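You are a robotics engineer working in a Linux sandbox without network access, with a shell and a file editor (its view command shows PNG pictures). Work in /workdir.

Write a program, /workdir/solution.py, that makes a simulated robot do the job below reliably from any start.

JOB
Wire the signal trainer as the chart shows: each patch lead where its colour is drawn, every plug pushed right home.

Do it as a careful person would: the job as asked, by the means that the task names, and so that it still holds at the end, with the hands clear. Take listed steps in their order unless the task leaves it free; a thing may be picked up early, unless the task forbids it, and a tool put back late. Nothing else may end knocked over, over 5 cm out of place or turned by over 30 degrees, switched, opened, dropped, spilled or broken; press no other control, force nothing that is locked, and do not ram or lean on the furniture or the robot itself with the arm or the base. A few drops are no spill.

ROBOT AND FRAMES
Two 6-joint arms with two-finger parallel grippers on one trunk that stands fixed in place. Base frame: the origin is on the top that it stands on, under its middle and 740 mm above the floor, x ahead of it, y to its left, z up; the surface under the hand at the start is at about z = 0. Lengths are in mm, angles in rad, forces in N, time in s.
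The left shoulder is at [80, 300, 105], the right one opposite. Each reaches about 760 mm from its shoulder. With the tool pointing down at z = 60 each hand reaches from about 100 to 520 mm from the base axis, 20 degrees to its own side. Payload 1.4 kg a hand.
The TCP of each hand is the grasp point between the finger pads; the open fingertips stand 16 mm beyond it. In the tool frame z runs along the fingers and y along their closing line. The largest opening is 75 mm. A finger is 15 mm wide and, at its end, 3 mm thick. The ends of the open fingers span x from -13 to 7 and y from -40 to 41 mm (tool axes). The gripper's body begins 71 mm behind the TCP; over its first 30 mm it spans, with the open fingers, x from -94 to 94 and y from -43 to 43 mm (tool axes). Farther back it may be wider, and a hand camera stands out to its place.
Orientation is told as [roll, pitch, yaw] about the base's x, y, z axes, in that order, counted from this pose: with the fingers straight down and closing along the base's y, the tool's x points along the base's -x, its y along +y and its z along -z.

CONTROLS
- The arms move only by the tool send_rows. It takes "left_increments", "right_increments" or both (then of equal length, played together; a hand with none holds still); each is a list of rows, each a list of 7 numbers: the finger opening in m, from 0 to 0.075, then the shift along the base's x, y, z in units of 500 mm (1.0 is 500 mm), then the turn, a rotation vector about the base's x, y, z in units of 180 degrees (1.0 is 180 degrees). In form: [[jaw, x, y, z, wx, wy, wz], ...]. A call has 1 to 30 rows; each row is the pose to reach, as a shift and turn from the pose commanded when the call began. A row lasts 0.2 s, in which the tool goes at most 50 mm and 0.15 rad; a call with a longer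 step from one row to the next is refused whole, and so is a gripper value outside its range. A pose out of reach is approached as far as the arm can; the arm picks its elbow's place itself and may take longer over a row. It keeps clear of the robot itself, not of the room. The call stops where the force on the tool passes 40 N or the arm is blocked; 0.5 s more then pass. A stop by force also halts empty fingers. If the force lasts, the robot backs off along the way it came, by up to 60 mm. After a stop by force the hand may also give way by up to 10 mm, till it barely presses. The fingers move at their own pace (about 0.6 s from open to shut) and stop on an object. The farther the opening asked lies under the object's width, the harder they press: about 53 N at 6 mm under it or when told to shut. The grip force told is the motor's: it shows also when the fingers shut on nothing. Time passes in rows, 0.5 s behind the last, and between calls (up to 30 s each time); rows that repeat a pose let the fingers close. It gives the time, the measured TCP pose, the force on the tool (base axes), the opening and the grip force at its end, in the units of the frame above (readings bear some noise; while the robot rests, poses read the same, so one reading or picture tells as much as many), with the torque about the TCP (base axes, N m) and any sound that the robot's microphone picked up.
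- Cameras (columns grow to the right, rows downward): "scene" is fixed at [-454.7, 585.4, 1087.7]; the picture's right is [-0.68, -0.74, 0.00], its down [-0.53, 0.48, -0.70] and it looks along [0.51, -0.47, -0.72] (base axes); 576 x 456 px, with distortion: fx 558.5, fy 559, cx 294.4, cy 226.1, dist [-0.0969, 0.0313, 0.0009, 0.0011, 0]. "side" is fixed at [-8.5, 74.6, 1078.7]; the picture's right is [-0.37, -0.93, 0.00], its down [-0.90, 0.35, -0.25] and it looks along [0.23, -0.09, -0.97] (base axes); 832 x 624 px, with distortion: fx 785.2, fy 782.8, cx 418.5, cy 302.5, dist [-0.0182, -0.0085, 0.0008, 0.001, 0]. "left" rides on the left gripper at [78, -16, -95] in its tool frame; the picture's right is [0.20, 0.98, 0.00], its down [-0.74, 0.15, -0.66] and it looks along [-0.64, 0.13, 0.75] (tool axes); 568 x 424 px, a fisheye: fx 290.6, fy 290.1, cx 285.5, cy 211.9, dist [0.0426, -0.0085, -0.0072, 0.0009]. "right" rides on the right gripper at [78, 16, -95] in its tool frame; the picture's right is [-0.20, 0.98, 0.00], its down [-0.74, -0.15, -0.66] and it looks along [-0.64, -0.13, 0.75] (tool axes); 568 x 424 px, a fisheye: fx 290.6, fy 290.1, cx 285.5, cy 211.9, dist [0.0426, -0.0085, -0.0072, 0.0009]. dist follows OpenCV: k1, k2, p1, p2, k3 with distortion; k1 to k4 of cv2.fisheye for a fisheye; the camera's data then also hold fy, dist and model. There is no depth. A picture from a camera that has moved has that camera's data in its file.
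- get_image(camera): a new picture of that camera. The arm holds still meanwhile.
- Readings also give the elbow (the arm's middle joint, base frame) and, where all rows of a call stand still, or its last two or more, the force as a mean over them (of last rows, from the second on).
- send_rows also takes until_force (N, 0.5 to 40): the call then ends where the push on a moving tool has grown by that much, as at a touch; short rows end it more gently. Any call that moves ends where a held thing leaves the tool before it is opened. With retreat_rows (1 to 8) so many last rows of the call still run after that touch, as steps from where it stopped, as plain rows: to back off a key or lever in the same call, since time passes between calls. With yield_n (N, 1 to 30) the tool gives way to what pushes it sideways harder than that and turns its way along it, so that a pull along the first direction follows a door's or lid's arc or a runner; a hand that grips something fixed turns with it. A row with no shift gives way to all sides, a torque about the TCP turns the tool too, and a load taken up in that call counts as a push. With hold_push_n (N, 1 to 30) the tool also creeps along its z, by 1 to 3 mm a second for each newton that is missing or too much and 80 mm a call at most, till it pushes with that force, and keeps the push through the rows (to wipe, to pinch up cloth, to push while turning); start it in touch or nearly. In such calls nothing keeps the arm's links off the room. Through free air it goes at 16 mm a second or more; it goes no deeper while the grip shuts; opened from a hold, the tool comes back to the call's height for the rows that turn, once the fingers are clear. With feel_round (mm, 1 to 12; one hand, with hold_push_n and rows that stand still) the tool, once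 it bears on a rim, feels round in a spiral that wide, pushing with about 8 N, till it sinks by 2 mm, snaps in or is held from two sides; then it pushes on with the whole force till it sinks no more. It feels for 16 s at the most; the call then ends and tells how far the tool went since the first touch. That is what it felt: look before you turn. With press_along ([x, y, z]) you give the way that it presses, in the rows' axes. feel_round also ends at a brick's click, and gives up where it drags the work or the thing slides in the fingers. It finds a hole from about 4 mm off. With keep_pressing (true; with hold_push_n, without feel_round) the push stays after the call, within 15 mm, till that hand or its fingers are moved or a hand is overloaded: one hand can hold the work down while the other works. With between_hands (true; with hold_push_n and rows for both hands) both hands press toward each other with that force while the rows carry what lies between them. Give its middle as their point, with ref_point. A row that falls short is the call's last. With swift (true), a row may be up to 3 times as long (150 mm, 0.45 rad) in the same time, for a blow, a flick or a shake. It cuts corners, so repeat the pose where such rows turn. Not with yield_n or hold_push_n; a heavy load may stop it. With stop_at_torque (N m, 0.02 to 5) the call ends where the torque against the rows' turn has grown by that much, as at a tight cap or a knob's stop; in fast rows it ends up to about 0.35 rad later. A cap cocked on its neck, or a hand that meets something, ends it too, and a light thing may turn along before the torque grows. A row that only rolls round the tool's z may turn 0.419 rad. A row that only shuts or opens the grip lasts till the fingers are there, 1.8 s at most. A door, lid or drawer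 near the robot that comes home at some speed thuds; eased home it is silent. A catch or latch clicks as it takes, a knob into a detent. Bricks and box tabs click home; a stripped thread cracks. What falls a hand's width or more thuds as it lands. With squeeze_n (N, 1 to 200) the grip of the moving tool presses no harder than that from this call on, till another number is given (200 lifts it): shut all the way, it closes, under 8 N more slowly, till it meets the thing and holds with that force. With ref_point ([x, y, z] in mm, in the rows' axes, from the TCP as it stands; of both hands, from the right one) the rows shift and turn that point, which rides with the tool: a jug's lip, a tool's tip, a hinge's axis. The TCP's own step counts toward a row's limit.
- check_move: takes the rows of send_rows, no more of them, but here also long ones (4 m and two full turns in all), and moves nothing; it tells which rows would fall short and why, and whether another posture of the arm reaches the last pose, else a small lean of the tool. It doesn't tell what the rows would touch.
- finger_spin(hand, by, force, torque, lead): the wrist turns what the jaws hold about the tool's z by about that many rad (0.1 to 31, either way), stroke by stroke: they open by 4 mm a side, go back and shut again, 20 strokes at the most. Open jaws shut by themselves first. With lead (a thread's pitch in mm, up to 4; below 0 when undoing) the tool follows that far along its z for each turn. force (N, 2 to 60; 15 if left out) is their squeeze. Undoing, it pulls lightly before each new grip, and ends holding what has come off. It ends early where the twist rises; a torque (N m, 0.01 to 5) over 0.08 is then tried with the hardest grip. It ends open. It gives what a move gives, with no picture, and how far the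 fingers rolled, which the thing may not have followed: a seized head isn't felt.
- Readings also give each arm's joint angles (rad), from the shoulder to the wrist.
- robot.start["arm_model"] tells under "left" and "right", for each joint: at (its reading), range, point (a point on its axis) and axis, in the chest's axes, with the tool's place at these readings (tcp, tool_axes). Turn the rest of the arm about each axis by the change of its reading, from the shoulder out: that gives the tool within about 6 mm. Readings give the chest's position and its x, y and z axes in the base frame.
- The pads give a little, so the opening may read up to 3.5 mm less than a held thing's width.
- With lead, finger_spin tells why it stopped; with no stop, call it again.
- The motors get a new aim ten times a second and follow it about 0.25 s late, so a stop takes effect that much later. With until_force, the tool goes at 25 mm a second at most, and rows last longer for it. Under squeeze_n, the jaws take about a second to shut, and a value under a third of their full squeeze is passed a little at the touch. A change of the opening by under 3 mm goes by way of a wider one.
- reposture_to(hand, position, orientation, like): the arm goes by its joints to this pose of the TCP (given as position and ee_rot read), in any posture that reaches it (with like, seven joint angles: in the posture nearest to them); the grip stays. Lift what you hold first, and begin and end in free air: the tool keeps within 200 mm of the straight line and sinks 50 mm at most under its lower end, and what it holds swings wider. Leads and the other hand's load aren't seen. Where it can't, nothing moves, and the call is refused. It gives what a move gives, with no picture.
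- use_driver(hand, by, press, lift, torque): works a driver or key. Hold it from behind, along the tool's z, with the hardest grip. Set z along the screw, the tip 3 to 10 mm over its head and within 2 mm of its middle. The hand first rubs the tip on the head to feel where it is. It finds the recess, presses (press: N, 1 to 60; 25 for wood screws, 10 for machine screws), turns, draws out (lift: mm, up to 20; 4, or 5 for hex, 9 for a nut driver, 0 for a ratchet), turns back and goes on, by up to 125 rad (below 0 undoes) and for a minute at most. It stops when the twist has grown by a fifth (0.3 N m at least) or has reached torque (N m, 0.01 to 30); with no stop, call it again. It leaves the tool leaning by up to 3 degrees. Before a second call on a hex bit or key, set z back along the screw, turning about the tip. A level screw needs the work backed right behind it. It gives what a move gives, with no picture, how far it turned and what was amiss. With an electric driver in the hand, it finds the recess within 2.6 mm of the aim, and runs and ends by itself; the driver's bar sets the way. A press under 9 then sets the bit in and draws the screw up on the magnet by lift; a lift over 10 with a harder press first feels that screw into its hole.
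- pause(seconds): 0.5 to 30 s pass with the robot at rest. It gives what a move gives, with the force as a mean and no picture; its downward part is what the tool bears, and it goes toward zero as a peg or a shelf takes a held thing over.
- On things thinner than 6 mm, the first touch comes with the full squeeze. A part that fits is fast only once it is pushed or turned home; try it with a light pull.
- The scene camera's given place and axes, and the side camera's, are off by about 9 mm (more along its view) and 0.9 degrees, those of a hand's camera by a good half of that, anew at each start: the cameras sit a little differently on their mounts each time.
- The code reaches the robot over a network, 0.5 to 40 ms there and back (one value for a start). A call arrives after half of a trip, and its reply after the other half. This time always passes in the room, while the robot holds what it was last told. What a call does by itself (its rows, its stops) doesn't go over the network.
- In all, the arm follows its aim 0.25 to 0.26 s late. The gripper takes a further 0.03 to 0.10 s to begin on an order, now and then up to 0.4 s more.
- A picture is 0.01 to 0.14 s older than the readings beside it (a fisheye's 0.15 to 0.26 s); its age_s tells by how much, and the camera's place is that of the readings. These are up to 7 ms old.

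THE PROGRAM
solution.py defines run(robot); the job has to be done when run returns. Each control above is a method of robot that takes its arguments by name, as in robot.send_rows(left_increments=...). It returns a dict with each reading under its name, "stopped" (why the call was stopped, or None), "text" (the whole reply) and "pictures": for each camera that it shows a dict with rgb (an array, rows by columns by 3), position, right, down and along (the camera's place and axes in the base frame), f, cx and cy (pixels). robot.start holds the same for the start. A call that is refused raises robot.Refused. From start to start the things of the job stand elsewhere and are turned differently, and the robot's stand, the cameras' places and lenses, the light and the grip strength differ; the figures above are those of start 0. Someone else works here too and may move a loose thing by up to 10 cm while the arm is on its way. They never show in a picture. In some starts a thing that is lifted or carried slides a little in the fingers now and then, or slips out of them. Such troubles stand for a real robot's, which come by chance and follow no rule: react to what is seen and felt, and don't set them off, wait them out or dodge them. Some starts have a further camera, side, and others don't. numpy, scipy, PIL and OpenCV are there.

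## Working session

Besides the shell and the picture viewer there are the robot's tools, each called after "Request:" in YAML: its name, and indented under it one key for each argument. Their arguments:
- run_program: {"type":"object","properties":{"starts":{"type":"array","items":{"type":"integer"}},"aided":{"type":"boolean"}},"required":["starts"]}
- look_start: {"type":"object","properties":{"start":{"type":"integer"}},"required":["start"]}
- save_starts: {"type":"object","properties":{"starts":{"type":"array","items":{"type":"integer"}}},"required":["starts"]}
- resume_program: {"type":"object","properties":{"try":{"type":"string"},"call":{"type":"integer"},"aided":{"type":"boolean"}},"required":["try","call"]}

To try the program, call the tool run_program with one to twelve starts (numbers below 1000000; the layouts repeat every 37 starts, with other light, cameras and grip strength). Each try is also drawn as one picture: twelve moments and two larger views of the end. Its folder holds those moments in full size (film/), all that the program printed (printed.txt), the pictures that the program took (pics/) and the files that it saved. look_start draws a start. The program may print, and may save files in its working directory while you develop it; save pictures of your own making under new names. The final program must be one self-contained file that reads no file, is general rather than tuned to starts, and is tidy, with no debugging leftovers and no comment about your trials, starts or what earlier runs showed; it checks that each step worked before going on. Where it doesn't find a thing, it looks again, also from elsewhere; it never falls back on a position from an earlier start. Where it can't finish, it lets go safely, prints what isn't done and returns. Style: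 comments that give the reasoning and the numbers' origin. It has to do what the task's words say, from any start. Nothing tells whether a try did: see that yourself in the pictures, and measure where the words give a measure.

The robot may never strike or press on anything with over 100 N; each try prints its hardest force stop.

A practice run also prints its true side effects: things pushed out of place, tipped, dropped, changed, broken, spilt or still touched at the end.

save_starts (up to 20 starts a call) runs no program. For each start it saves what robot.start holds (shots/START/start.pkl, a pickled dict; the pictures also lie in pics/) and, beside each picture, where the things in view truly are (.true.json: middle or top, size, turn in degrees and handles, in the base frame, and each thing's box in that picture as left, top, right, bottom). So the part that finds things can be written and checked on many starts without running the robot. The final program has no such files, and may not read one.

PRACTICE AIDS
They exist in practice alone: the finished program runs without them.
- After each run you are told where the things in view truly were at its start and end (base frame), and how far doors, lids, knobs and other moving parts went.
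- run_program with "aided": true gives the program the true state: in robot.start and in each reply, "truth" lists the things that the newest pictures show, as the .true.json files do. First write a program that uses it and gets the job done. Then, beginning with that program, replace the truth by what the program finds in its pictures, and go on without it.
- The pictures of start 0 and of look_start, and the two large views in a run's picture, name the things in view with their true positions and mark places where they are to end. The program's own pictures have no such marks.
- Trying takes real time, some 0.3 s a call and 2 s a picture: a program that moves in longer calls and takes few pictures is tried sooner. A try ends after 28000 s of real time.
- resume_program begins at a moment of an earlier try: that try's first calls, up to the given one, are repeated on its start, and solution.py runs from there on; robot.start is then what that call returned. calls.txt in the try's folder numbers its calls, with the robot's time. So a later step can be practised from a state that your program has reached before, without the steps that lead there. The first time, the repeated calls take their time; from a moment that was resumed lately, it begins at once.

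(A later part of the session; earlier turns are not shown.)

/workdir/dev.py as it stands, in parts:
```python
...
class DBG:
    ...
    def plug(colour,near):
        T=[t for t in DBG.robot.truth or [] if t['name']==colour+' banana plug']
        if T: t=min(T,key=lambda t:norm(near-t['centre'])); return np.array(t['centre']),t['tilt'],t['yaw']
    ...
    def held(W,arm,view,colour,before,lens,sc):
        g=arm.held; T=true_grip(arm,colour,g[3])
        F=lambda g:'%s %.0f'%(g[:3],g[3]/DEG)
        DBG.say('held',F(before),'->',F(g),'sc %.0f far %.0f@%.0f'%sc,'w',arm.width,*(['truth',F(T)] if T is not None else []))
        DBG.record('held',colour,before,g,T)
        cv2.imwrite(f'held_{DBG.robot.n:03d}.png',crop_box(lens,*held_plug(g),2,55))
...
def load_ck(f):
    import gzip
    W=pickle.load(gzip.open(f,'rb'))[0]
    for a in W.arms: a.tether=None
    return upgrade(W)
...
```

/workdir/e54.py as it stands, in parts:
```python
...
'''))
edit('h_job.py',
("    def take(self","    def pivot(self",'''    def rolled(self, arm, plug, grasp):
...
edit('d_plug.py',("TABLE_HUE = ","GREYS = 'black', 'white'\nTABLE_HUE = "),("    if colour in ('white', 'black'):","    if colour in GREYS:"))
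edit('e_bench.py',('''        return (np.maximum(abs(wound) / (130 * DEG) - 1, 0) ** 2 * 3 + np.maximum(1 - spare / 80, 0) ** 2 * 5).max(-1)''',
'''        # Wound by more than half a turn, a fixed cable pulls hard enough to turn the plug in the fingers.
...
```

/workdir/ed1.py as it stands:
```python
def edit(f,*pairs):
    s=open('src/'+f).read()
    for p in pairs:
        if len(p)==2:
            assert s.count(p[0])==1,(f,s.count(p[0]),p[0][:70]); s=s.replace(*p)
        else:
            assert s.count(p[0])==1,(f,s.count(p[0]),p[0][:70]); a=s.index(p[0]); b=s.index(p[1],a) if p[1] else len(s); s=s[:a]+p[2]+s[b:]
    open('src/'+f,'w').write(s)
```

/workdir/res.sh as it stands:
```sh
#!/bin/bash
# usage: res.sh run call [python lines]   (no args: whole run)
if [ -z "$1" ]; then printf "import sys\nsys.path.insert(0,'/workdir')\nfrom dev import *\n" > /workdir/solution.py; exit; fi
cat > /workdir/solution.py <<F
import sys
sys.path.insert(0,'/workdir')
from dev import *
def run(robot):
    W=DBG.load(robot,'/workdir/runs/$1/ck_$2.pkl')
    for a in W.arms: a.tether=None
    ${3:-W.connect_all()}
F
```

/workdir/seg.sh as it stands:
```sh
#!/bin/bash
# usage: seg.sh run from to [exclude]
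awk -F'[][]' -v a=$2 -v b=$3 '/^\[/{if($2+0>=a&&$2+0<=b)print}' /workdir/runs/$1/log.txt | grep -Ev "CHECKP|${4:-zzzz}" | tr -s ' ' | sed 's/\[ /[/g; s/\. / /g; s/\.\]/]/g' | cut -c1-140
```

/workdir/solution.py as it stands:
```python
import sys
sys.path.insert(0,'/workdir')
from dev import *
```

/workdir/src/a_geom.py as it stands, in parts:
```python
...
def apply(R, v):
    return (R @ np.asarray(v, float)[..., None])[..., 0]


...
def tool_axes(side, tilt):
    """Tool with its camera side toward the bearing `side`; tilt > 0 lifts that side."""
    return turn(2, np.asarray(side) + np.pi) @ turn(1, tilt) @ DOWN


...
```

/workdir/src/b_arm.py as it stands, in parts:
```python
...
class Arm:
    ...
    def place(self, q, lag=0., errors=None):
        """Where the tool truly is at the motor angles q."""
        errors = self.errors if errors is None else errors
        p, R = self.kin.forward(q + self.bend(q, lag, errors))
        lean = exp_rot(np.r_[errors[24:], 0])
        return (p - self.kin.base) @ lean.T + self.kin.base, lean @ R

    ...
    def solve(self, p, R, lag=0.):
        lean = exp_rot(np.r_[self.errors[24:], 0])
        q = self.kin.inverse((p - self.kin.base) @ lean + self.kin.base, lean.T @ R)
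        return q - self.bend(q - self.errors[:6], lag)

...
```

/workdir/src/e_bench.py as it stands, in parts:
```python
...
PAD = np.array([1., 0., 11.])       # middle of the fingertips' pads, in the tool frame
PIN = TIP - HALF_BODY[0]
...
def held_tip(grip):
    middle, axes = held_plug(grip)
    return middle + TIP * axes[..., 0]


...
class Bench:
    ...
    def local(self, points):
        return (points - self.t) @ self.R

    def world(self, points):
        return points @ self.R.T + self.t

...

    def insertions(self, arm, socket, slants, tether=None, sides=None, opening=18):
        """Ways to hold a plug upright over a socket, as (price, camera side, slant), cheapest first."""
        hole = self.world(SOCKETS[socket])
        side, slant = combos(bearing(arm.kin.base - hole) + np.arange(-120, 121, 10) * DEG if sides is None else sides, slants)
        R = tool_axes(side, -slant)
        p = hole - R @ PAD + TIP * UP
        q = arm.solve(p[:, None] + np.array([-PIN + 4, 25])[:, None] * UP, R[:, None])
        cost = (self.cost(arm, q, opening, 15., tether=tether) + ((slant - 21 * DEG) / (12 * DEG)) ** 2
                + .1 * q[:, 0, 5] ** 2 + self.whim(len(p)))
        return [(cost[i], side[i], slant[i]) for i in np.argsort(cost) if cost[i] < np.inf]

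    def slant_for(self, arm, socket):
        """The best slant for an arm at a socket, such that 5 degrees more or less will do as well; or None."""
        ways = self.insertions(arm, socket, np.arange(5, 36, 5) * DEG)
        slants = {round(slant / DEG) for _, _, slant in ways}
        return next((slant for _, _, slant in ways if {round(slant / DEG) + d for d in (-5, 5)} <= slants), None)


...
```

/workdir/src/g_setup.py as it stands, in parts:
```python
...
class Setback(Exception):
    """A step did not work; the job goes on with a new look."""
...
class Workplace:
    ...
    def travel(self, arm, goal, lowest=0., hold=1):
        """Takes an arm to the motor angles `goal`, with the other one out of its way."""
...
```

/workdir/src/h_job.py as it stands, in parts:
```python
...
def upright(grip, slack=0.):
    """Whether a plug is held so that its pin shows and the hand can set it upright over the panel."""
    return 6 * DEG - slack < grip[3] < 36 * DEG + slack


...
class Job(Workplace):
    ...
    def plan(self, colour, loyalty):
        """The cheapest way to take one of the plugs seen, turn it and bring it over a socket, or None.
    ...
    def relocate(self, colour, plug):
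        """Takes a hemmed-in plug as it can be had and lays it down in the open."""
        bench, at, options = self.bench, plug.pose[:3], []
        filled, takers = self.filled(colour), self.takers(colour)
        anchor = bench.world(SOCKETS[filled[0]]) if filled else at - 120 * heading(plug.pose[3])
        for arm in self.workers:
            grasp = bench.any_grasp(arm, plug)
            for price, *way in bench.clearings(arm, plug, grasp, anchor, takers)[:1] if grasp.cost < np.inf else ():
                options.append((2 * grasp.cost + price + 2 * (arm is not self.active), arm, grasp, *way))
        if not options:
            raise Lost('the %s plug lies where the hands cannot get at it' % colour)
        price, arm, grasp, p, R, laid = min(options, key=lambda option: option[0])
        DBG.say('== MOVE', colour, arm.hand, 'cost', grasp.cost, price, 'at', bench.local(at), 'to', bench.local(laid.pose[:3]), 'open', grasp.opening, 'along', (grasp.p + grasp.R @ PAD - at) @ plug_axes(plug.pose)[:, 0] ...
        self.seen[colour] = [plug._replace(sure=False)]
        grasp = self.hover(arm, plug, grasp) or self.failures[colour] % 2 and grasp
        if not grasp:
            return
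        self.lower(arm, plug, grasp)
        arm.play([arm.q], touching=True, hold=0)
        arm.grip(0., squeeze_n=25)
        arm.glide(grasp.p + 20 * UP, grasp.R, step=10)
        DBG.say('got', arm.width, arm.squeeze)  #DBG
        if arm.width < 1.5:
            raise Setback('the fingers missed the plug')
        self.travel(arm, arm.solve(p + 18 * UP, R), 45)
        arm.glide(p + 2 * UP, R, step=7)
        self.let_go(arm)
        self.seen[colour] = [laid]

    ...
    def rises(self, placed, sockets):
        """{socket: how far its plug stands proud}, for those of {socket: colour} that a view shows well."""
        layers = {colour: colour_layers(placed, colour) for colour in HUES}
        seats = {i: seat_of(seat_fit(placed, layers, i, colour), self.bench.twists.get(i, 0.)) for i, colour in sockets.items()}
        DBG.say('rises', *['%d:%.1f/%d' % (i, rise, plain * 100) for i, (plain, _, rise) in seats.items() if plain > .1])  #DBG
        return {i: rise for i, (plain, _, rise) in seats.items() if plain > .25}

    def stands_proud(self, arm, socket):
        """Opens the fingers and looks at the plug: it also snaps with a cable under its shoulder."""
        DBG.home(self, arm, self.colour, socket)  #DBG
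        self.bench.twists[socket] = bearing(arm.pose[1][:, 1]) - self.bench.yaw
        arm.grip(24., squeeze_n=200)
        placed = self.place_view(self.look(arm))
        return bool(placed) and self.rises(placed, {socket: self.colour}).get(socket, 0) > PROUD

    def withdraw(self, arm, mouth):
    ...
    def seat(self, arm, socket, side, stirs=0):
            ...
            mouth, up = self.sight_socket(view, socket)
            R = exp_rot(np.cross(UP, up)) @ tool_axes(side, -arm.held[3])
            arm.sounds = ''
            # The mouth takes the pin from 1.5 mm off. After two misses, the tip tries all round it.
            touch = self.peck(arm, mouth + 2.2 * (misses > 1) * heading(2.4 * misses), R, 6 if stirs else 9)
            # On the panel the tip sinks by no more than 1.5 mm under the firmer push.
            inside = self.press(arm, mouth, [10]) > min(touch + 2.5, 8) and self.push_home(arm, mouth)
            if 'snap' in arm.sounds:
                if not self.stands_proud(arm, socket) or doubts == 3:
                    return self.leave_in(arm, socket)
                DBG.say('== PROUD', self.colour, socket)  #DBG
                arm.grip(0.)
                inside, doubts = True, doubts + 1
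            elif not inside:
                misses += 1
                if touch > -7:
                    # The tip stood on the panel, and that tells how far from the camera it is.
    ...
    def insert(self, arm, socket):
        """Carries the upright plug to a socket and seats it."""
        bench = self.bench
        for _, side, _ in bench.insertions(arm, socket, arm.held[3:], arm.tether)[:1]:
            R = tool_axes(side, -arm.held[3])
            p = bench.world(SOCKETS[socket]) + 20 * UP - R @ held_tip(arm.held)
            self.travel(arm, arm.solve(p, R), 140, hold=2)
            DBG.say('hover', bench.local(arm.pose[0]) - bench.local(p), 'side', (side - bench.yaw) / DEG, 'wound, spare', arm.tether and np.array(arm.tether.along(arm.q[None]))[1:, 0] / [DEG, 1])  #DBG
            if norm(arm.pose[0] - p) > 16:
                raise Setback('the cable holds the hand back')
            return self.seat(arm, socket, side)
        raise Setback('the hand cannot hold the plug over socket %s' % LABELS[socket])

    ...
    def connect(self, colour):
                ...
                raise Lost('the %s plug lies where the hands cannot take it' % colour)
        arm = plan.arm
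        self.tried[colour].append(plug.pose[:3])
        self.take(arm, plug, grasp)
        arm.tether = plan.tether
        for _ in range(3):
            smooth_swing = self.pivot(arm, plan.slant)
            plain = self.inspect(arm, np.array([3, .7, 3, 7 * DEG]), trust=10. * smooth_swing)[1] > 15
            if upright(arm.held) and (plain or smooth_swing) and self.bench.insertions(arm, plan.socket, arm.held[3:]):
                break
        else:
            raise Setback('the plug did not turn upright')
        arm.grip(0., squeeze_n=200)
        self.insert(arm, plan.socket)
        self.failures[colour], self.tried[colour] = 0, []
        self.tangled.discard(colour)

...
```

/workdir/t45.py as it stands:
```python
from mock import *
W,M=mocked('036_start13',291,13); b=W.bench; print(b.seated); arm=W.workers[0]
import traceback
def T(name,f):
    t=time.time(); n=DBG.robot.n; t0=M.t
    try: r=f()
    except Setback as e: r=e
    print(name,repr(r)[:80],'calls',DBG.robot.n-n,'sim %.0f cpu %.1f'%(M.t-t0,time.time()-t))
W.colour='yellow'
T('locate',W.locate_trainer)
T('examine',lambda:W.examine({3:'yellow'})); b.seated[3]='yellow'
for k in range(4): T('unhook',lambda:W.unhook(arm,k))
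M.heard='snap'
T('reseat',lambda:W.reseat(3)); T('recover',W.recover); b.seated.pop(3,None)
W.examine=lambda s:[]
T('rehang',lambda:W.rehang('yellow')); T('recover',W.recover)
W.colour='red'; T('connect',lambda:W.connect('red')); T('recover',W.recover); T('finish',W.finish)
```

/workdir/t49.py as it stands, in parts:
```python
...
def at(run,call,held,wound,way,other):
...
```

Request:
run_program:
  starts: [1]
  aided: true

```text
start 1: the program ran to its end; ended at 16 s after 12 calls; force stops 0; side effects: none; picture: runs/040_start1/film.png
truly, at the start (base frame, mm): red patch lead middle [233.0, 291.0, 3.0]; red banana plug middle [213.0, 189.0, 6.0], turned -96.0 degrees; red banana plug middle [253.0, 189.0, 6.0], turned -98.0 degrees; green patch lead middle [181.0, -274.0, 3.0]; green banana plug middle [213.0, -176.0, 6.0], turned -110.0 degrees; green banana plug middle [248.0, -196.0, 6.0], turned -119.0 degrees; yellow patch lead middle [321.0, 248.0, 3.0]; yellow banana plug middle [301.0, 147.0, 6.0], turned -75.0 degrees; yellow banana plug middle [341.0, 147.0, 6.0], turned -93.0 degrees; white patch lead middle [303.0, -342.0, 3.0]; white banana plug middle [290.0, -240.0, 6.0], turned -84.0 degrees; white banana plug middle [330.0, -242.0, 6.0], turned -93.0 degrees; blue patch lead middle [408.0, 271.0, 3.0]; blue banana plug middle [389.0, 169.0, 6.0], turned -93.0 degrees; blue banana plug middle [429.0, 169.0, 6.0], turned -85.0 degrees; black patch lead middle [475.0, -384.0, 3.0]
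truly, at the end (base frame, mm): red patch lead middle [233.0, 291.0, 3.0]; red banana plug middle [213.0, 189.0, 6.0], turned -96.0 degrees; red banana plug middle [253.0, 189.0, 6.0], turned -98.0 degrees; green patch lead middle [181.0, -274.0, 3.0]; green banana plug middle [213.0, -176.0, 6.0], turned -110.0 degrees; green banana plug middle [248.0, -196.0, 6.0], turned -119.0 degrees; yellow patch lead middle [321.0, 248.0, 3.0]; yellow banana plug middle [301.0, 147.0, 6.0], turned -75.0 degrees; yellow banana plug middle [341.0, 147.0, 6.0], turned -93.0 degrees; white patch lead middle [303.0, -342.0, 3.0]; white banana plug middle [290.0, -240.0, 6.0], turned -84.0 degrees; white banana plug middle [330.0, -242.0, 6.0], turned -93.0 degrees; blue patch lead middle [408.0, 271.0, 3.0]; blue banana plug middle [389.0, 169.0, 6.0], turned -93.0 degrees; blue banana plug middle [429.0, 169.0, 6.0], turned -85.0 degrees; black patch lead middle [475.0, -384.0, 3.0]
06:28:48 2
1.32 1.67
1.03 1.43
1.46 1.63
1.05 1.65
1.45 1.69
1.07 1.71
06:29:05
```

```bash
cd /workdir; cat runs/039*/printed.txt runs/040*/printed.txt; ./res.sh
```

```text
06:27:56 2
1.2 1.59
1.09 1.37
1.63 1.71
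1.0 1.62
1.52 1.54
1.0 1.68
06:28:13
06:28:48 2
1.32 1.67
1.03 1.43
1.46 1.63
1.05 1.65
1.45 1.69
1.07 1.71
06:29:05
```

```bash
cd /workdir && ./seg.sh 038_start1 215 300 "travel"; echo; ./seg.sh 038_start5 196 256; cat po.py pf.py
```

```text
[216] plans left P 0.4/2.1 left M 0.0/0.9
[221] plugs yellow q0.76 [-125 180 11] -140 d18 r-23 q0.41 [52 139 6] 150 q0.38 [12 149 8] 177 d5 r-10 q0.37 [-7 162 7] -10 d-1 r14
[221] plans left P 8.9/10.5 left M 9.3/10.4
[223] plugs yellow q0.79! [-125 182 13] -135 d23 r-19 q0.41 [-106 176 6] 24
[223] plans left P 10.3/12.2 left M 11.6/12.4
[223] == MOVE yellow left cost 1.53 4.67 at [-124.9 182.4 13.2] to [-204.8 162 6 ] open 20 along -18.05
[226] over it [-0 1.5 -0.4] q 0.76 of 0.79
[227] down [1.4 -0.6 9.9] [-1.2 -1.9 3.9]
[228] down [1.7 1 -0.4] [-0.2 -1.4 3.5]
[231] got 0.0 31.8
[231] SETBACK the fingers missed the plug
[233] outside
[241] trainer [0.4 -0.7 -0.3] [0]
[241] plans left P 10.4/13.9 left M 12.2/14.0 right P 10.5/18.9
[247] plugs yellow q0.82! [-133 181 6] -149 q0.40 [11 158 9] -126 d-16 r0 q0.40 [35 185 6] 48 q0.37 [37 202 7] -132 q0.35 [25 168 6] -107
[247] plans left P 1.4/3.5 left M 2.5/4.5
[247] == PLAN yellow 3 left cost 1.41 3.49 slant 59.84 at [-133.2 181.1 6 ] open 28.0 roll 0.0
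[249] over it [-3.1 -1.4 -3.4] q 0.74 of 0.82
[250] down [1.9 -1 10.6] [1 -0.8 2.6]
[251] down [-1.2 0.4 -0.5] [4.6 0.9 9.4]
[254] gripped [-1.2 1.4 -0.1] 11.8 3.2
[256] taken [5.3 0 15 ] 60 truth [9.2 -0.4 18.4] 60
[261] pivot 2 1.0 short -0.97 1.86 11.8 2.6
[262] pivot 4 0.81 short 0.15 1.99 11.8 2.7
[263] pivot 6 0.84 short 1.0 1.84 11.8 2.8
[264] pivot 7 1.04 short -1.6 1.41 11.8 2.6
[265] pivot 8 0.72 short 1.25 2.23 11.8 2.9
[266] pivoted at [-110.8 146.9 86.5] wound, spare [-132.1 158.1]
[267] held [1.2 0 18.9] 27 -> [0.6 -0.4 19.2] 22 sc 55 far 60@22 w 11.8 truth [1.5 0.7 22.7] 20
[273] hover [-2.3 2.1 -7 ] side 106.84 wound, spare [-164.8 77.5]
[274] held [0.6 -0.4 19.2] 22 -> [0.5 -0.4 19.7] 23 sc 39 far 41@42 w 10.8 truth [0.7 -2.9 21.7] 20
[274] sight 3 tip-hole [-5.3 4.6 11.4] mouth-kin [1.1 -1.7 1 ]
[281] peck 1.25 [0 -1.6 -1.4] [-2.5 0.9 4.6]
[282] press 10 [0.2 -1 -1.7] [6.2 -6.3 12.6] 
[283] pull 0.0 -9.59 [-4.6 3 -3.8]
[285] held [0.8 -0.4 19.2] 23 -> [0.5 -0.4 20 ] 25 sc 56 far 55@25 w 10.8 truth [0.9 -3.1 22.6] 28
[285] sight 3 tip-hole [1.5 -4.4 25.2] mouth-kin [0.6 -0.8 -0.1]
[292] peck 0.84 [-0.8 -1.2 -0.8] [-3.8 3.7 3.3]
[293] press 10 [-0.9 -0 -1.1] [6.7 -5.6 11.8] 
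[294] pull 0.0 -8.18 [-1.7 0.9 -2.5]
[296] held [0.3 -0.4 20.3] 25 -> [0.1 -0.2 20.4] 25 sc 53 far 57@22 w 10.8 truth [1.1 -3.4 21.7] 21
[296] sight 3 tip-hole [0.4 -2.7 23.5] mouth-kin [0.1 -0.1 -0.4]

[200] plugs yellow q0.84! [12 186 6] -6 q0.40 [-161 171 9] -166 d-10 r16
[200] plans left P 16.9/20.1 left M 5.9/6.9
[200] == PLAN yellow 3 left cost 5.94 6.95 slant -54.91 at [11.7 186 5.8] open 28.0 roll -9.95
[200] travel left way 0 0 to [0.3 191.4 48.4]
[203] over it [0.9 0 3 ] q 0.73 of 0.84
[204] down [-1.8 -1.5 8.5] [0.7 1.7 4.4]
[205] down [-2.3 -1.1 -0.8] [-2.6 1.4 12.6]
[208] gripped [4.1 -3.3 4.1] 12.0 6.4
[210] taken [-3.1 0 17.5] -55 truth [2.3 -1.7 20.8] -54
[210] travel left way 0 0 to [-31.6 180.7 66.8]
[213] pivot 2 1.0 short 1.82 0.74 11.7 4.3
[214] pivot 4 1.36 short 0.77 3.89 11.8 5.2
[215] pivot 6 1.52 short -0.51 3.58 11.9 5.7
[216] pivot 7 1.42 short -0.26 2.3 11.8 5.1
[217] pivot 8 1.37 short 1.68 2.75 11.8 5.0
[218] pivoted at [-31.6 154.6 90 ] wound, spare [155 142.5]
[219] held [8.1 0 15.8] 18 -> [12.6 -0.1 19 ] 15 sc 62 far 62@15 w 11.7 truth [11.2 -0.7 20.6] 14
[220] travel left spare -1 to [3 11.2 122.3]
[226] == SNAG 1 5 [-4 104 192 100 -3 -7] tcp [3 13 126] F [-7.3 5.5 -2.6]
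[228] outside
[229] SETBACK the left arm was held up on its way
[231] outside
[232] travel left way 135 0 to [0.9 190.6 58.1]
[238] travel left way 165 0 to [-87.1 64.5 191.4]
[243] trainer [-0.8 -1 -0.2] [0]
[243] travel left way 165 0 to [-35.8 217.8 143.4]
[247] plugs yellow q0.80! [-2 190 6] -22
[247] plans left M 0.7/6.1 right P 0.5/6.4 right M 1.1/8.5
[247] travel left way 0 0 to [13.8 226 63.5]
[250] plugs yellow q0.84! [-3 189 6] -22
[250] plans left M 0.6/5.6
[250] == PLAN yellow 3 left cost 0.6 5.65 slant -50.05 at [-3.1 189.2 6 ] open 28.0 roll 0.0
[250] travel left way 0 0 to [-14.9 193.9 46.8]
[254] down [-0.4 1.4 6.8] [-0.8 -1.1 4.1]
[255] down [-1.7 -0.3 -0.6] [-3.9 0.8 15 ]
from dev import *
import sys,re
# usage: po.py run cols start:call ...  the outside pictures (side, scene) taken next after a call, about the hand
ims=[];L=[]
for a in sys.argv[3:]:
    s,n=a.split(':'); d=f'runs/{sys.argv[1]}_start{s}'
    calls=[int(m.group(1)) for m in re.finditer(r'\[(\d+)\] outside',open(d+'/log.txt').read())]
    k=[i for i,c in enumerate(calls) if c>=int(n)][0]
    r=[r for r in records(d) if r[1]=='view' and r[0]<=calls[k]][-1]
    for cam in('side','scene'):
        F=sorted(glob.glob(f'{d}/pics/*_{cam}.png'),key=lambda f:int(f.split('/')[-1].split('_')[0]))[1:]
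        if not F: continue
        j=json.load(open(F[k][:-3]+'json')); j['rgb']=cv2.imread(F[k]); v=View(j); R=150 if cam=='side' else 100
        ims.append(cv2.resize(crop(v,v.project(r[2].t*[1,1,.6]),1,R)[0],(350,350),interpolation=cv2.INTER_CUBIC)); L.append(f'{s}:{calls[k]}')
mont(ims,int(sys.argv[2]),'v/a.png',1,labels=L)
from dev import *
import sys
# usage: pf.py run cols scale start:call ...   whole hand views
run,cols,sc=sys.argv[1],int(sys.argv[2]),float(sys.argv[3]); ims=[];L=[];C={}
for a in sys.argv[4:]:
    s,n=a.split(':'); n=int(n)
    if s not in C: C[s]={r[0]:r[2] for r in records(f'runs/{run}_start{s}') if r[1]=='view'}
    n=max(k for k in C[s] if k<=n); v=C[s][n]
    ims.append(cv2.imdecode(v.rgb,1)[:,:,::-1].copy()); L.append(f'{s}:{n}'); print(a,'q',v.q*100)
mont(ims,cols,'v/a.png',sc,labels=L)
```

```bash
cd /workdir && ls runs/038_start5 | head -30 | tr '\n' ' '; sed -n 219,232p runs/038_start5/calls.txt | cut -c1-400; python3 - <<'E'
from t49 import *
W,arm=at('038_start5',219,[12.6,-.1,19,15],155,-1,8); b=W.bench
DBG.say=staticmethod(lambda *a:print('   ',*a))
for c,side,_ in b.insertions(arm,3,arm.held[3:],arm.tether)[:5]:
    R=tool_axes(side,-arm.held[3]); p=b.world(SOCKETS[3])+20*UP-R@held_tip(arm.held); goal=arm.solve(p,R); print(c,goal*100)
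c,side,_=b.insertions(arm,3,arm.held[3:],arm.tether)[0]
R=tool_axes(side,-arm.held[3]); p=b.world(SOCKETS[3])+20*UP-R@held_tip(arm.held); goal=arm.solve(p,R)
path=W.way(arm,goal,140); print(np.c_[path*100,b.local(arm.place(path)[0])].round())
print(arm.kin.range.T)
E
```

```text
calls.txt ck_141.pkl ck_195.pkl ck_238.pkl ck_46.pkl ck_88.pkl close_049_0.png close_049_1.png close_049_2.png close_095_0.png close_098_0.png close_152_0.png close_152_1.png close_200_0.png close_247_0.png close_250_0.png data.pkl film film.png held_068.png held_075.png held_119.png held_127.png held_172.png held_177.png held_219.png held_271.png held_278.png home_084.png home_137.png 219 359.5 s get_image
220 361.3 s send_rows
221 362.8 s send_rows
222 363.9 s send_rows
223 364.9 s send_rows
224 365.9 s send_rows
225 367.6 s send_rows
226 368.5 s send_rows
227 368.5 s get_image
228 368.6 s get_image
229 370.1 s send_rows
230 370.1 s get_image
231 370.1 s get_image
232 370.9 s send_rows
1.574074232998333 [-75.6 100.6  31.1 158.3 161.2  17. ]
1.5941907910461817 [-75.8 104.   24.1 163.  165.6  33.7]
2.0341183453062257 [-75.4  99.6  33.  157.  156.8   0.3]
2.1398845737606735 [-75.1 100.4  31.5 158.1 152.4 -16.3]
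2.550250734045922 [-74.9 104.   24.1 163.  148.1 -33. ]
    travel left way 170 0 to [  3.2  11.  122.6]
[[-57.  27. 157. 130. 162.  82. -31. 202. 110.]
 [-57.  28. 149. 138. 162.  82. -31. 202. 130.]
 [-57.  28. 140. 146. 162.  82. -31. 202. 150.]
 [-57.  25. 136. 148. 162.  82. -31. 202. 170.]
 [-76.  75.  63. 138. 161.  17.   2.  13. 166.]
 [-76.  79.  63. 139. 161.  17.   2.  13. 145.]
 [-76.  84.  63. 141. 161.  17.   0.  15. 121.]
 [-76. 101.  31. 158. 161.  17.   3.  11. 123.]]
[[-3.  -1.5  0.6 -1.5  0.  -2.1]
 [ 2.6  2.1  3.1  1.5  3.1  2.1]]
```

```bash
cd /workdir && cat > t53.py <<'E'
from dev import *
seen=set()
for d in sorted(glob.glob('runs/03[4-8]_start*'),reverse=True):
    s=int(d.split('start')[1]); F=glob.glob(d+'/ck_*.pkl')
    if s in seen or not F: continue
    try: W=load_ck(min(F,key=lambda f:int(f.split('_')[-1][:-4])))
    except Exception as e: continue
    seen.add(s); b=W.bench
    print(s,b.t[:2].round(),round(b.yaw/DEG),'|'.join(a.hand[0]+' '+' '.join('%2s'%(lambda x:'--' if x is None else round(x/DEG))(b.slant_for(a,i)) for i in (0,2,3,5,6,7,8,9,10,11,12,13)) for a in W.workers))
E
python3 t53.py > v/o1.txt; python3 - <<'E'
from ed1 import edit
edit('e_bench.py',("""    def insertions(self, arm, socket, slants, tether=None, sides=None, opening=18):
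        \"\"\"Ways to hold a plug upright over a socket, as (price, camera side, slant), cheapest first.\"\"\"
""","""    def insertions(self, arm, socket, slants, tether=None, sides=None, opening=18, middle=(PAD, [10, 0, 19])):
        \"\"\"Ways to hold a plug upright over a socket, as (price, camera side, slant), cheapest first.

        Until the plug's `middle` in the hand is known, it is taken to be the worst for the room
        when it is home, and the worst for the reach when it hovers.
        \"\"\"
"""),("""        p = hole - R @ PAD + TIP * UP
        q = arm.solve(p[:, None] + np.array([-PIN + 4, 25])[:, None] * UP, R[:, None])
""","""        q = arm.solve(hole + np.outer([TIP - PIN + 4, TIP + 22], UP) - apply(R[:, None], middle), R[:, None])
"""))
edit('h_job.py',("bench.insertions(arm, socket, arm.held[3:], arm.tether)[:1]:","bench.insertions(arm, socket, arm.held[3:], arm.tether, middle=arm.held[:3])[:1]:"),
("""            if upright(arm.held) and (plain or smooth_swing) and self.bench.insertions(arm, plan.socket, arm.held[3:]):
""","""            if (upright(arm.held) and (plain or smooth_swing)
                    and self.bench.insertions(arm, plan.socket, arm.held[3:], middle=arm.held[:3])):
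"""))
E
python3 t53.py > v/o2.txt; paste -d'\n' v/o1.txt v/o2.txt
```

```text
9 [ 470. -344.] 0 r 20 20 20 20 20 20 20 20 20 20 20 20

8 [ 381. -352.] -9 r 20 20 20 20 20 20 20 20 20 20 20 20

5 [414. -41.] 12 l 20 20 20 -- -- -- 20 20 20 20 30 --|r 25 20 20 20 20 20 20 20 20 20 20 20

4 [ 297. -301.] 2 r 20 20 20 20 20 20 20 20 20 20 20 20

25 [ 477. -404.] -8 r 20 20 20 20 20 20 20 20 20 20 20 20

24 [ 357. -288.] 1 r 20 20 20 20 20 20 20 20 20 20 20 20

2 [394. -42.] 7 l 20 20 20 30 -- -- 20 20 20 20 30 --|r 25 20 20 20 20 20 20 20 20 20 20 20

19 [ 283. -367.] 0 r 20 20 20 20 20 20 20 20 20 20 20 20

18 [419. -63.] -6 l 20 25 25 -- -- -- 20 20 20 20 30 --|r 30 20 20 20 20 20 20 20 20 20 20 20

11 [ 390. -340.] 5 r 20 20 20 20 20 20 20 20 20 20 20 20

1 [413. -52.] 0 l 20 20 25 -- -- -- 20 20 20 20 30 --|r 30 20 20 20 20 20 20 20 20 20 20 20

0 [372. -49.] -1 l 20 20 20 30 -- -- 20 20 20 20 25 30|r 25 20 20 20 20 20 20 20 20 20 20 20

7 [ 379. -337.] 1 r 20 20 20 20 20 20 20 20 20 20 20 20

3 [ 370. -361.] 2 r 20 20 20 20 20 20 20 20 20 20 20 20

21 [336.  21.] 14 l 20 20 20 20 20 25 20 20 20 20 20 20|r 30 20 20 20 20 20 20 20 20 20 20 20

16 [404. -43.] 1 l 20 20 20 30 -- -- 20 20 20 20 30 --|r 30 20 20 20 20 20 20 20 20 20 20 20

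13 [ 393. -398.] -1 r 20 20 20 20 20 20 20 20 20 20 20 20

10 [329.  10.] 4 l 20 20 20 20 20 25 20 20 20 20 20 20|r 30 20 20 20 20 20 20 20 20 20 20 20
Traceback (most recent call last):
  File "/workdir/t53.py", line 9, in <module>
    print(s,b.t[:2].round(),round(b.yaw/DEG),'|'.join(a.hand[0]+' '+' '.join('%2s'%(lambda x:'--' if x is None else round(x/DEG))(b.slant_for(a,i)) for i in (0,2,3,5,6,7,8,9,10,11,12,13)) for a in W.workers))
                                             ~~~~~~~~^^^^^^^^^^^^^^^^^^^^^^^^^^^^^^^^^^^^^^^^^^^^^^^^^^^^^^^^^^^^^^^^^^^^^^^^^^^^^^^^^^^^^^^^^^^^^^^^^^^^^^^^^^^^^^^^^^^^^^^^^^^^^^^^^^^^^^^^^^^^^^^^^^^^^^^^^^
  File "/workdir/t53.py", line 9, in <genexpr>
    print(s,b.t[:2].round(),round(b.yaw/DEG),'|'.join(a.hand[0]+' '+' '.join('%2s'%(lambda x:'--' if x is None else round(x/DEG))(b.slant_for(a,i)) for i in (0,2,3,5,6,7,8,9,10,11,12,13)) for a in W.workers))
                                                                    ~~~~~~~~^^^^^^^^^^^^^^^^^^^^^^^^^^^^^^^^^^^^^^^^^^^^^^^^^^^^^^^^^^^^^^^^^^^^^^^^^^^^^^^^^^^^^^^^^^^^^^^^^^^^^^^^^^^^^^^
  File "/workdir/t53.py", line 9, in <genexpr>
    print(s,b.t[:2].round(),round(b.yaw/DEG),'|'.join(a.hand[0]+' '+' '.join('%2s'%(lambda x:'--' if x is None else round(x/DEG))(b.slant_for(a,i)) for i in (0,2,3,5,6,7,8,9,10,11,12,13)) for a in W.workers))
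                                                                                                                                  ~~~~~~~~~~~^^^^^
  File "/workdir/src/e_bench.py", line 350, in slant_for
    ways = self.insertions(arm, socket, np.arange(5, 36, 5) * DEG)
  File "/workdir/src/e_bench.py", line 345, in insertions
    + .1 * q[:, 0, 5] ** 2 + self.whim(len(p)))
                                           ^
NameError: name 'p' is not defined. Did you mean: 'np'?
```

```bash
cd /workdir && sed -i 's/+ .1 \* q\[:, 0, 5\] \*\* 2 + self.whim(len(p)))/+ .1 * q[:, 0, 5] ** 2 + self.whim(len(q)))/' src/e_bench.py; python3 t53.py > v/o2.txt; diff v/o1.txt v/o2.txt | grep '^>'
```

```text
> 5 [414. -41.] 12 l 20 20 25 -- -- -- 20 20 20 25 -- --|r 30 20 20 20 20 20 20 20 20 20 20 20
> 2 [394. -42.] 7 l 20 20 20 -- -- -- 20 20 20 20 30 --|r 30 20 20 20 20 20 20 20 20 20 20 20
> 18 [419. -63.] -6 l 20 25 30 -- -- -- 20 20 20 25 30 --|r 30 20 20 20 20 20 25 20 20 20 20 20
> 1 [413. -52.] 0 l 20 20 25 -- -- -- 20 20 20 25 30 --|r 30 20 20 20 20 20 20 20 20 20 20 20
> 0 [372. -49.] -1 l 20 20 20 30 -- -- 20 20 20 20 25 --|r 25 20 20 20 20 20 20 20 20 20 20 20
> 21 [336.  21.] 14 l 20 20 20 20 25 30 20 20 20 20 20 25|r 30 20 20 20 20 20 20 20 20 20 20 20
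> 16 [404. -43.] 1 l 20 20 25 -- -- -- 20 20 20 20 30 --|r 30 20 20 20 20 20 20 20 20 20 20 20
> 10 [329.  10.] 4 l 20 20 20 20 20 30 20 20 20 20 20 20|r 30 20 20 20 20 20 20 20 20 20 20 20
```

```bash
cd /workdir && grep -hE "== MOVE|\] got" runs/03[678]_start*/log.txt | awk '/MOVE/{m=$0} /got/{print $3,$4, substr(m,index(m,"MOVE"))}' | tr -s ' ' | cut -c1-130 | sort -n | head -70
```

```text
0.0 0.0 MOVE blue left cost 4.25 11.13 at [-110.6 155. 11.9] to [-31.4 255.7 6. ] open 20 along 21.34
0.0 0.0 MOVE yellow left cost 17.73 40.36 at [-108.5 155.6 5.9] to [-149.6 235.1 6. ] open 28 along 10.3
0.0 0.1 MOVE black right cost 12.44 28.95 at [ 2.9 -153.9 10.3] to [-137.2 -213.7 6. ] open 12 along 23.39
0.0 0.1 MOVE black right cost 4.75 11.62 at [ 142.6 -204.7 5.9] to [ 61.9 -263.8 6. ] open 20 along -21.46
0.0 17.2 MOVE blue left cost 2.56 6.99 at [-110.6 155.2 10.7] to [-71.3 235.5 6. ] open 20 along 21.84
0.0 28.2 MOVE blue left cost 4.79 12.44 at [-112.8 154.8 13.7] to [-93.4 235. 6. ] open 20 along 21.55
0.0 29.1 MOVE blue left cost 3.68 9.66 at [-110.6 155. 11.6] to [-51.3 235.5 6. ] open 20 along 21.55
0.0 31.8 MOVE yellow left cost 1.53 4.67 at [-124.9 182.4 13.2] to [-204.8 162. 6. ] open 20 along -18.05
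0.0 44.6 MOVE black right cost 5.59 14.94 at [ 144.9 -201.9 6. ] to [ 44.2 -260.7 6. ] open 28 along 6.91
0.1 0.1 MOVE yellow left cost 10.96 25.84 at [-107.5 158.4 5.7] to [-128.6 238.1 6. ] open 28 along 7.32
0.3 53.1 MOVE white right cost 3.57 9.28 at [ -74.6 -159.2 14.9] to [-134.1 -219.7 6. ] open 20 along 20.41
2.4 28.4 MOVE black right cost 4.18 12.07 at [ 133.2 -215.2 12.6] to [ -31.6 -260.4 6. ] open 20 along -14.74
2.9 26.6 MOVE yellow right cost 1.74 4.83 at [ 80.3 187.9 7.2] to [ 19.4 226.5 6. ] open 20 along 22.25
5.0 24.8 MOVE black right cost 2.5 11.09 at [ 40. -223.7 3.7] to [-115.5 -266.1 6. ] open 20 along -17.67
5.9 24.9 MOVE white right cost 2.88 9.25 at [ -73.6 -227.6 9.3] to [-110.3 -253.1 6. ] open 20 along -19.83
10.9 22.6 MOVE yellow left cost 0.33 2.12 at [-130.3 162.6 6.2] to [-111.6 262.9 6. ] open 28 along 7.0
10.9 23.1 MOVE yellow left cost 0.47 2.89 at [-127.8 164.1 6.6] to [-208.1 203.4 6. ] open 28 along 7.0
11.0 23.5 MOVE black right cost 0.75 5.16 at [ 49.2 -175.9 6.6] to [ -82.4 -238.1 6. ] open 28 along 6.82
11.1 25.0 MOVE white right cost 3.1 8.61 at [ -72.6 -165.9 13.7] to [ -92.1 -226. 6. ] open 20 along 22.95
11.2 21.2 MOVE black right cost 0.62 6.24 at [ 82.8 -231.4 5.3] to [ -36.7 -254.2 6. ] open 28 along -6.11
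11.2 21.4 MOVE black right cost 0.72 5.66 at [ 57.2 -221.7 5.8] to [ 38.2 -262.2 6. ] open 28 along -6.9
11.2 22.0 MOVE blue left cost 0.79 6.18 at [ 1.4 175.4 6.3] to [-217.5 153.4 6. ] open 28 along -7.44
11.2 22.5 MOVE green right cost 1.23 4.37 at [-128.9 -82.6 58.4] to [-209.4 -43.7 6. ] open 28 along 6.97
11.2 23.1 MOVE green right cost 0.36 3.35 at [-165.8 -157.3 6.9] to [-208.2 -143. 6. ] open 28 along -7.14
11.2 23.3 MOVE green right cost 0.36 3.49 at [-163.7 -160.7 6.8] to [-209. -126.8 6. ] open 28 along -7.1
11.2 23.7 MOVE yellow right cost 3.12 11.64 at [-103.8 -115.1 58. ] to [-243.6 45.1 6. ] open 20 along 22.64
11.2 23.8 MOVE black right cost 2.53 8.96 at [ -47.8 -232.4 6.2] to [-107.7 -233.8 6. ] open 20 along 21.93
11.3 22.3 MOVE red right cost 1.06 5.19 at [-153.5 150.6 6.4] to [-112.2 209.7 6. ] open 28 along 7.53
11.3 22.3 MOVE yellow left cost 0.22 2.65 at [ 9.3 199.5 5.9] to [-25.8 227.2 6. ] open 28 along -7.0
11.3 23.1 MOVE yellow right cost 1.58 4.84 at [ 5.3 158.8 24.6] to [-13.1 239.2 6. ] open 28 along 11.15
11.3 23.7 MOVE black right cost 1.66 7.24 at [ 96.3 -270.9 4.9] to [ -24.1 -288.4 6. ] open 28 along 6.61
11.4 22.1 MOVE blue right cost 0.69 3.66 at [-218.3 165.8 6.3] to [-230.2 84.2 6. ] open 28 along -7.06
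11.4 23.1 MOVE black right cost 1.72 6.55 at [ 124.7 -222.5 7.9] to [ 44.8 -224.4 6. ] open 28 along 7.05
11.5 21.3 MOVE green right cost 0.42 3.07 at [-204.7 -120.5 9.5] to [-230.1 -83.8 6. ] open 28 along -7.82
15.7 21.4 MOVE red right cost 0.49 4.13 at [-120. 149.7 60.7] to [-216.1 115.7 6. ] open 28 along -7.07
16.2 23.0 MOVE yellow left cost 0.46 3.47 at [-46.5 204.4 15.7] to [-76.4 301.9 6. ] open 28 along -6.96
```

```bash
cd /workdir && python3 - <<'E'
from ed1 import edit
edit('h_job.py',("""        if arm.width < 1.5:
            raise Setback('the fingers missed the plug')
        self.travel(arm, arm.solve(p + 18""","""        if arm.width < 1.5 and arm.squeeze < 10:        # the cable right behind the plug reads as no width, but will do
            raise Setback('the fingers missed the plug')
        self.travel(arm, arm.solve(p + 18"""),
("""        return bool(placed) and self.rises(placed, {socket: self.colour}).get(socket, 0) > PROUD
""","""        # More than a cable's thickness is no rise, but a loop of the same colour before the plug.
        return bool(placed) and PROUD < self.rises(placed, {socket: self.colour}).get(socket, 0) < 3.9
"""),("or doubts == 3:","or doubts == 2:"))
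E
cat src/c_panel.py | sed -n 1,60p; sed -i 's/^CAP=.*/CAP=1900/' dev.py; python3 t45.py | cut -c1-100; cat solution.py
```

```text
# ---------------------------------------------------------------- the trainer's panel

# The trainer's frame stands on the table under the middle of the controller's row of sockets,
# x toward the chart, y to the left. Its sizes were measured with the calibrated hand cameras.
TOP = 51.
CASE = np.array([[-129., -143.5, 0.], [38.5, 143.5, TOP]])
MIDDLE = np.r_[CASE.mean(0)[:2], TOP]
SOCKETS = np.array([[0, 122.5 - 35 * i, TOP] for i in range(8)]
                   + [[-66.9, y, TOP] for y in (114, 76, 19, -19, -76, -114)])
LABELS = ['24 V', 'IN 1', 'IN 2', 'OUT 1', 'OUT 2', 'OUT 3', 'COM 1', 'COM 2',
          'MOTOR +', 'MOTOR -', 'SENSOR +', 'SENSOR -', 'LAMP +', 'LAMP -']
KNOBS = np.array([[-100., 95.], [-100., 0.], [-100., -95.]])    # motor, sensor and lamp, 25 mm high
COLLARS = 'rggyyykkrkrkrk'
COLLAR_RADIUS = 7.1
# How a collar darkens the white panel, as a direction in log RGB.
COLLAR_TINTS = {'r': (.13, .7, .7), 'g': (.72, .36, .6), 'y': (.02, .2, .98), 'k': (.58, .58, .58)}


def collar_maps(plan, step):
    """For each collar colour, how much each spot of a plan view looks like such a socket."""
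    plan = np.log(plan.astype(np.float32) + 12)
    n = int(13 / step) + 1
    x, y = np.mgrid[-n:n + 1, -n:n + 1] * step
    r, contrast = np.hypot(x, y), []
    for k in range(6):
        sector = np.cos(np.arctan2(y, x) - k * np.pi / 3) > .8
        inner, outer = sector & (r > 2.9) & (r < 6.7), sector & (r > 9.3) & (r < 12.5)
        contrast.append(cv2.filter2D(plan, -1, outer / outer.sum() - inner / inner.sum()))
    contrast = np.array(contrast)
    all_round = np.clip(np.sort(contrast[..., 2], 0)[:3].mean(0) / .45, 0, 1)
    tint = unit(np.median(contrast, 0))
    return {k: (all_round * np.clip(1 - norm(tint - v) / .55, 0, 1)).astype(np.float32)
            for k, v in COLLAR_TINTS.items()}


def search_panel(view, area, step, yaws):
    """Best (score, x, y, yaw) of the socket pattern within area = (x0, x1, y0, y1)."""
    spots = grid(*area, step, TOP)
    maps = {k: cv2.dilate(m, np.ones((int(6 / step),) * 2))
            for k, m in collar_maps(sample(view.rgb, view.project(spots)), step).items()}
    best = (0., 0., 0., 0.)
    for yaw in yaws:
        shifts = np.round(SOCKETS @ turn(2, yaw).T / step).astype(int)
        total = sum(np.roll(maps[k], -s[:2], (0, 1)) for s, k in zip(shifts, COLLARS))
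        i = np.unravel_index(cv2.blur(total, (3, 3)).argmax(), total.shape)
        best = max(best, (total[i], *spots[i][:2], yaw))
    return best


def resect(view, points, pixels, scale, shift=25., twist=.08, guess=None):
    """The view moved so that the points fall on the pixels; errors over `scale` px count less."""
    def moved(x):
        return view.at(view.t + x[:3] * shift, exp_rot(x[3:] * twist) @ view.R)

    def misfit(x):
        e = moved(x).project(points) - pixels
        size = norm(e)[:, None] / scale + 1e-9
        return np.r_[(e * np.sqrt(np.log1p(size * size)) / size).ravel() * 2 / scale, x]
{11: 'green', 2: 'green', 8: 'yellow', 3: 'yellow'}
locate None calls 13 sim 14 cpu 1.3
examine [] calls 9 sim 11 cpu 0.2
unhook None calls 4 sim 5 cpu 0.0
unhook None calls 4 sim 5 cpu 0.0
unhook None calls 4 sim 7 cpu 0.0
unhook None calls 4 sim 8 cpu 0.0
reseat Setback('the plug turned in the fingers') calls 15 sim 23 cpu 0.6
recover None calls 10 sim 12 cpu 1.3
rehang Setback('the plug turned in the fingers') calls 36 sim 31 cpu 1.9
recover None calls 7 sim 8 cpu 1.6
connect Lost('no loose red plug was found') calls 71 sim 73 cpu 5.7
recover None calls 3 sim 2 cpu 0.0
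Not done: the red plug is not in 24 V; the red plug is not in SENSOR +; the yellow plug is not in OU
finish None calls 4 sim 5 cpu 0.0
import sys
sys.path.insert(0,'/workdir')
from dev import *
```

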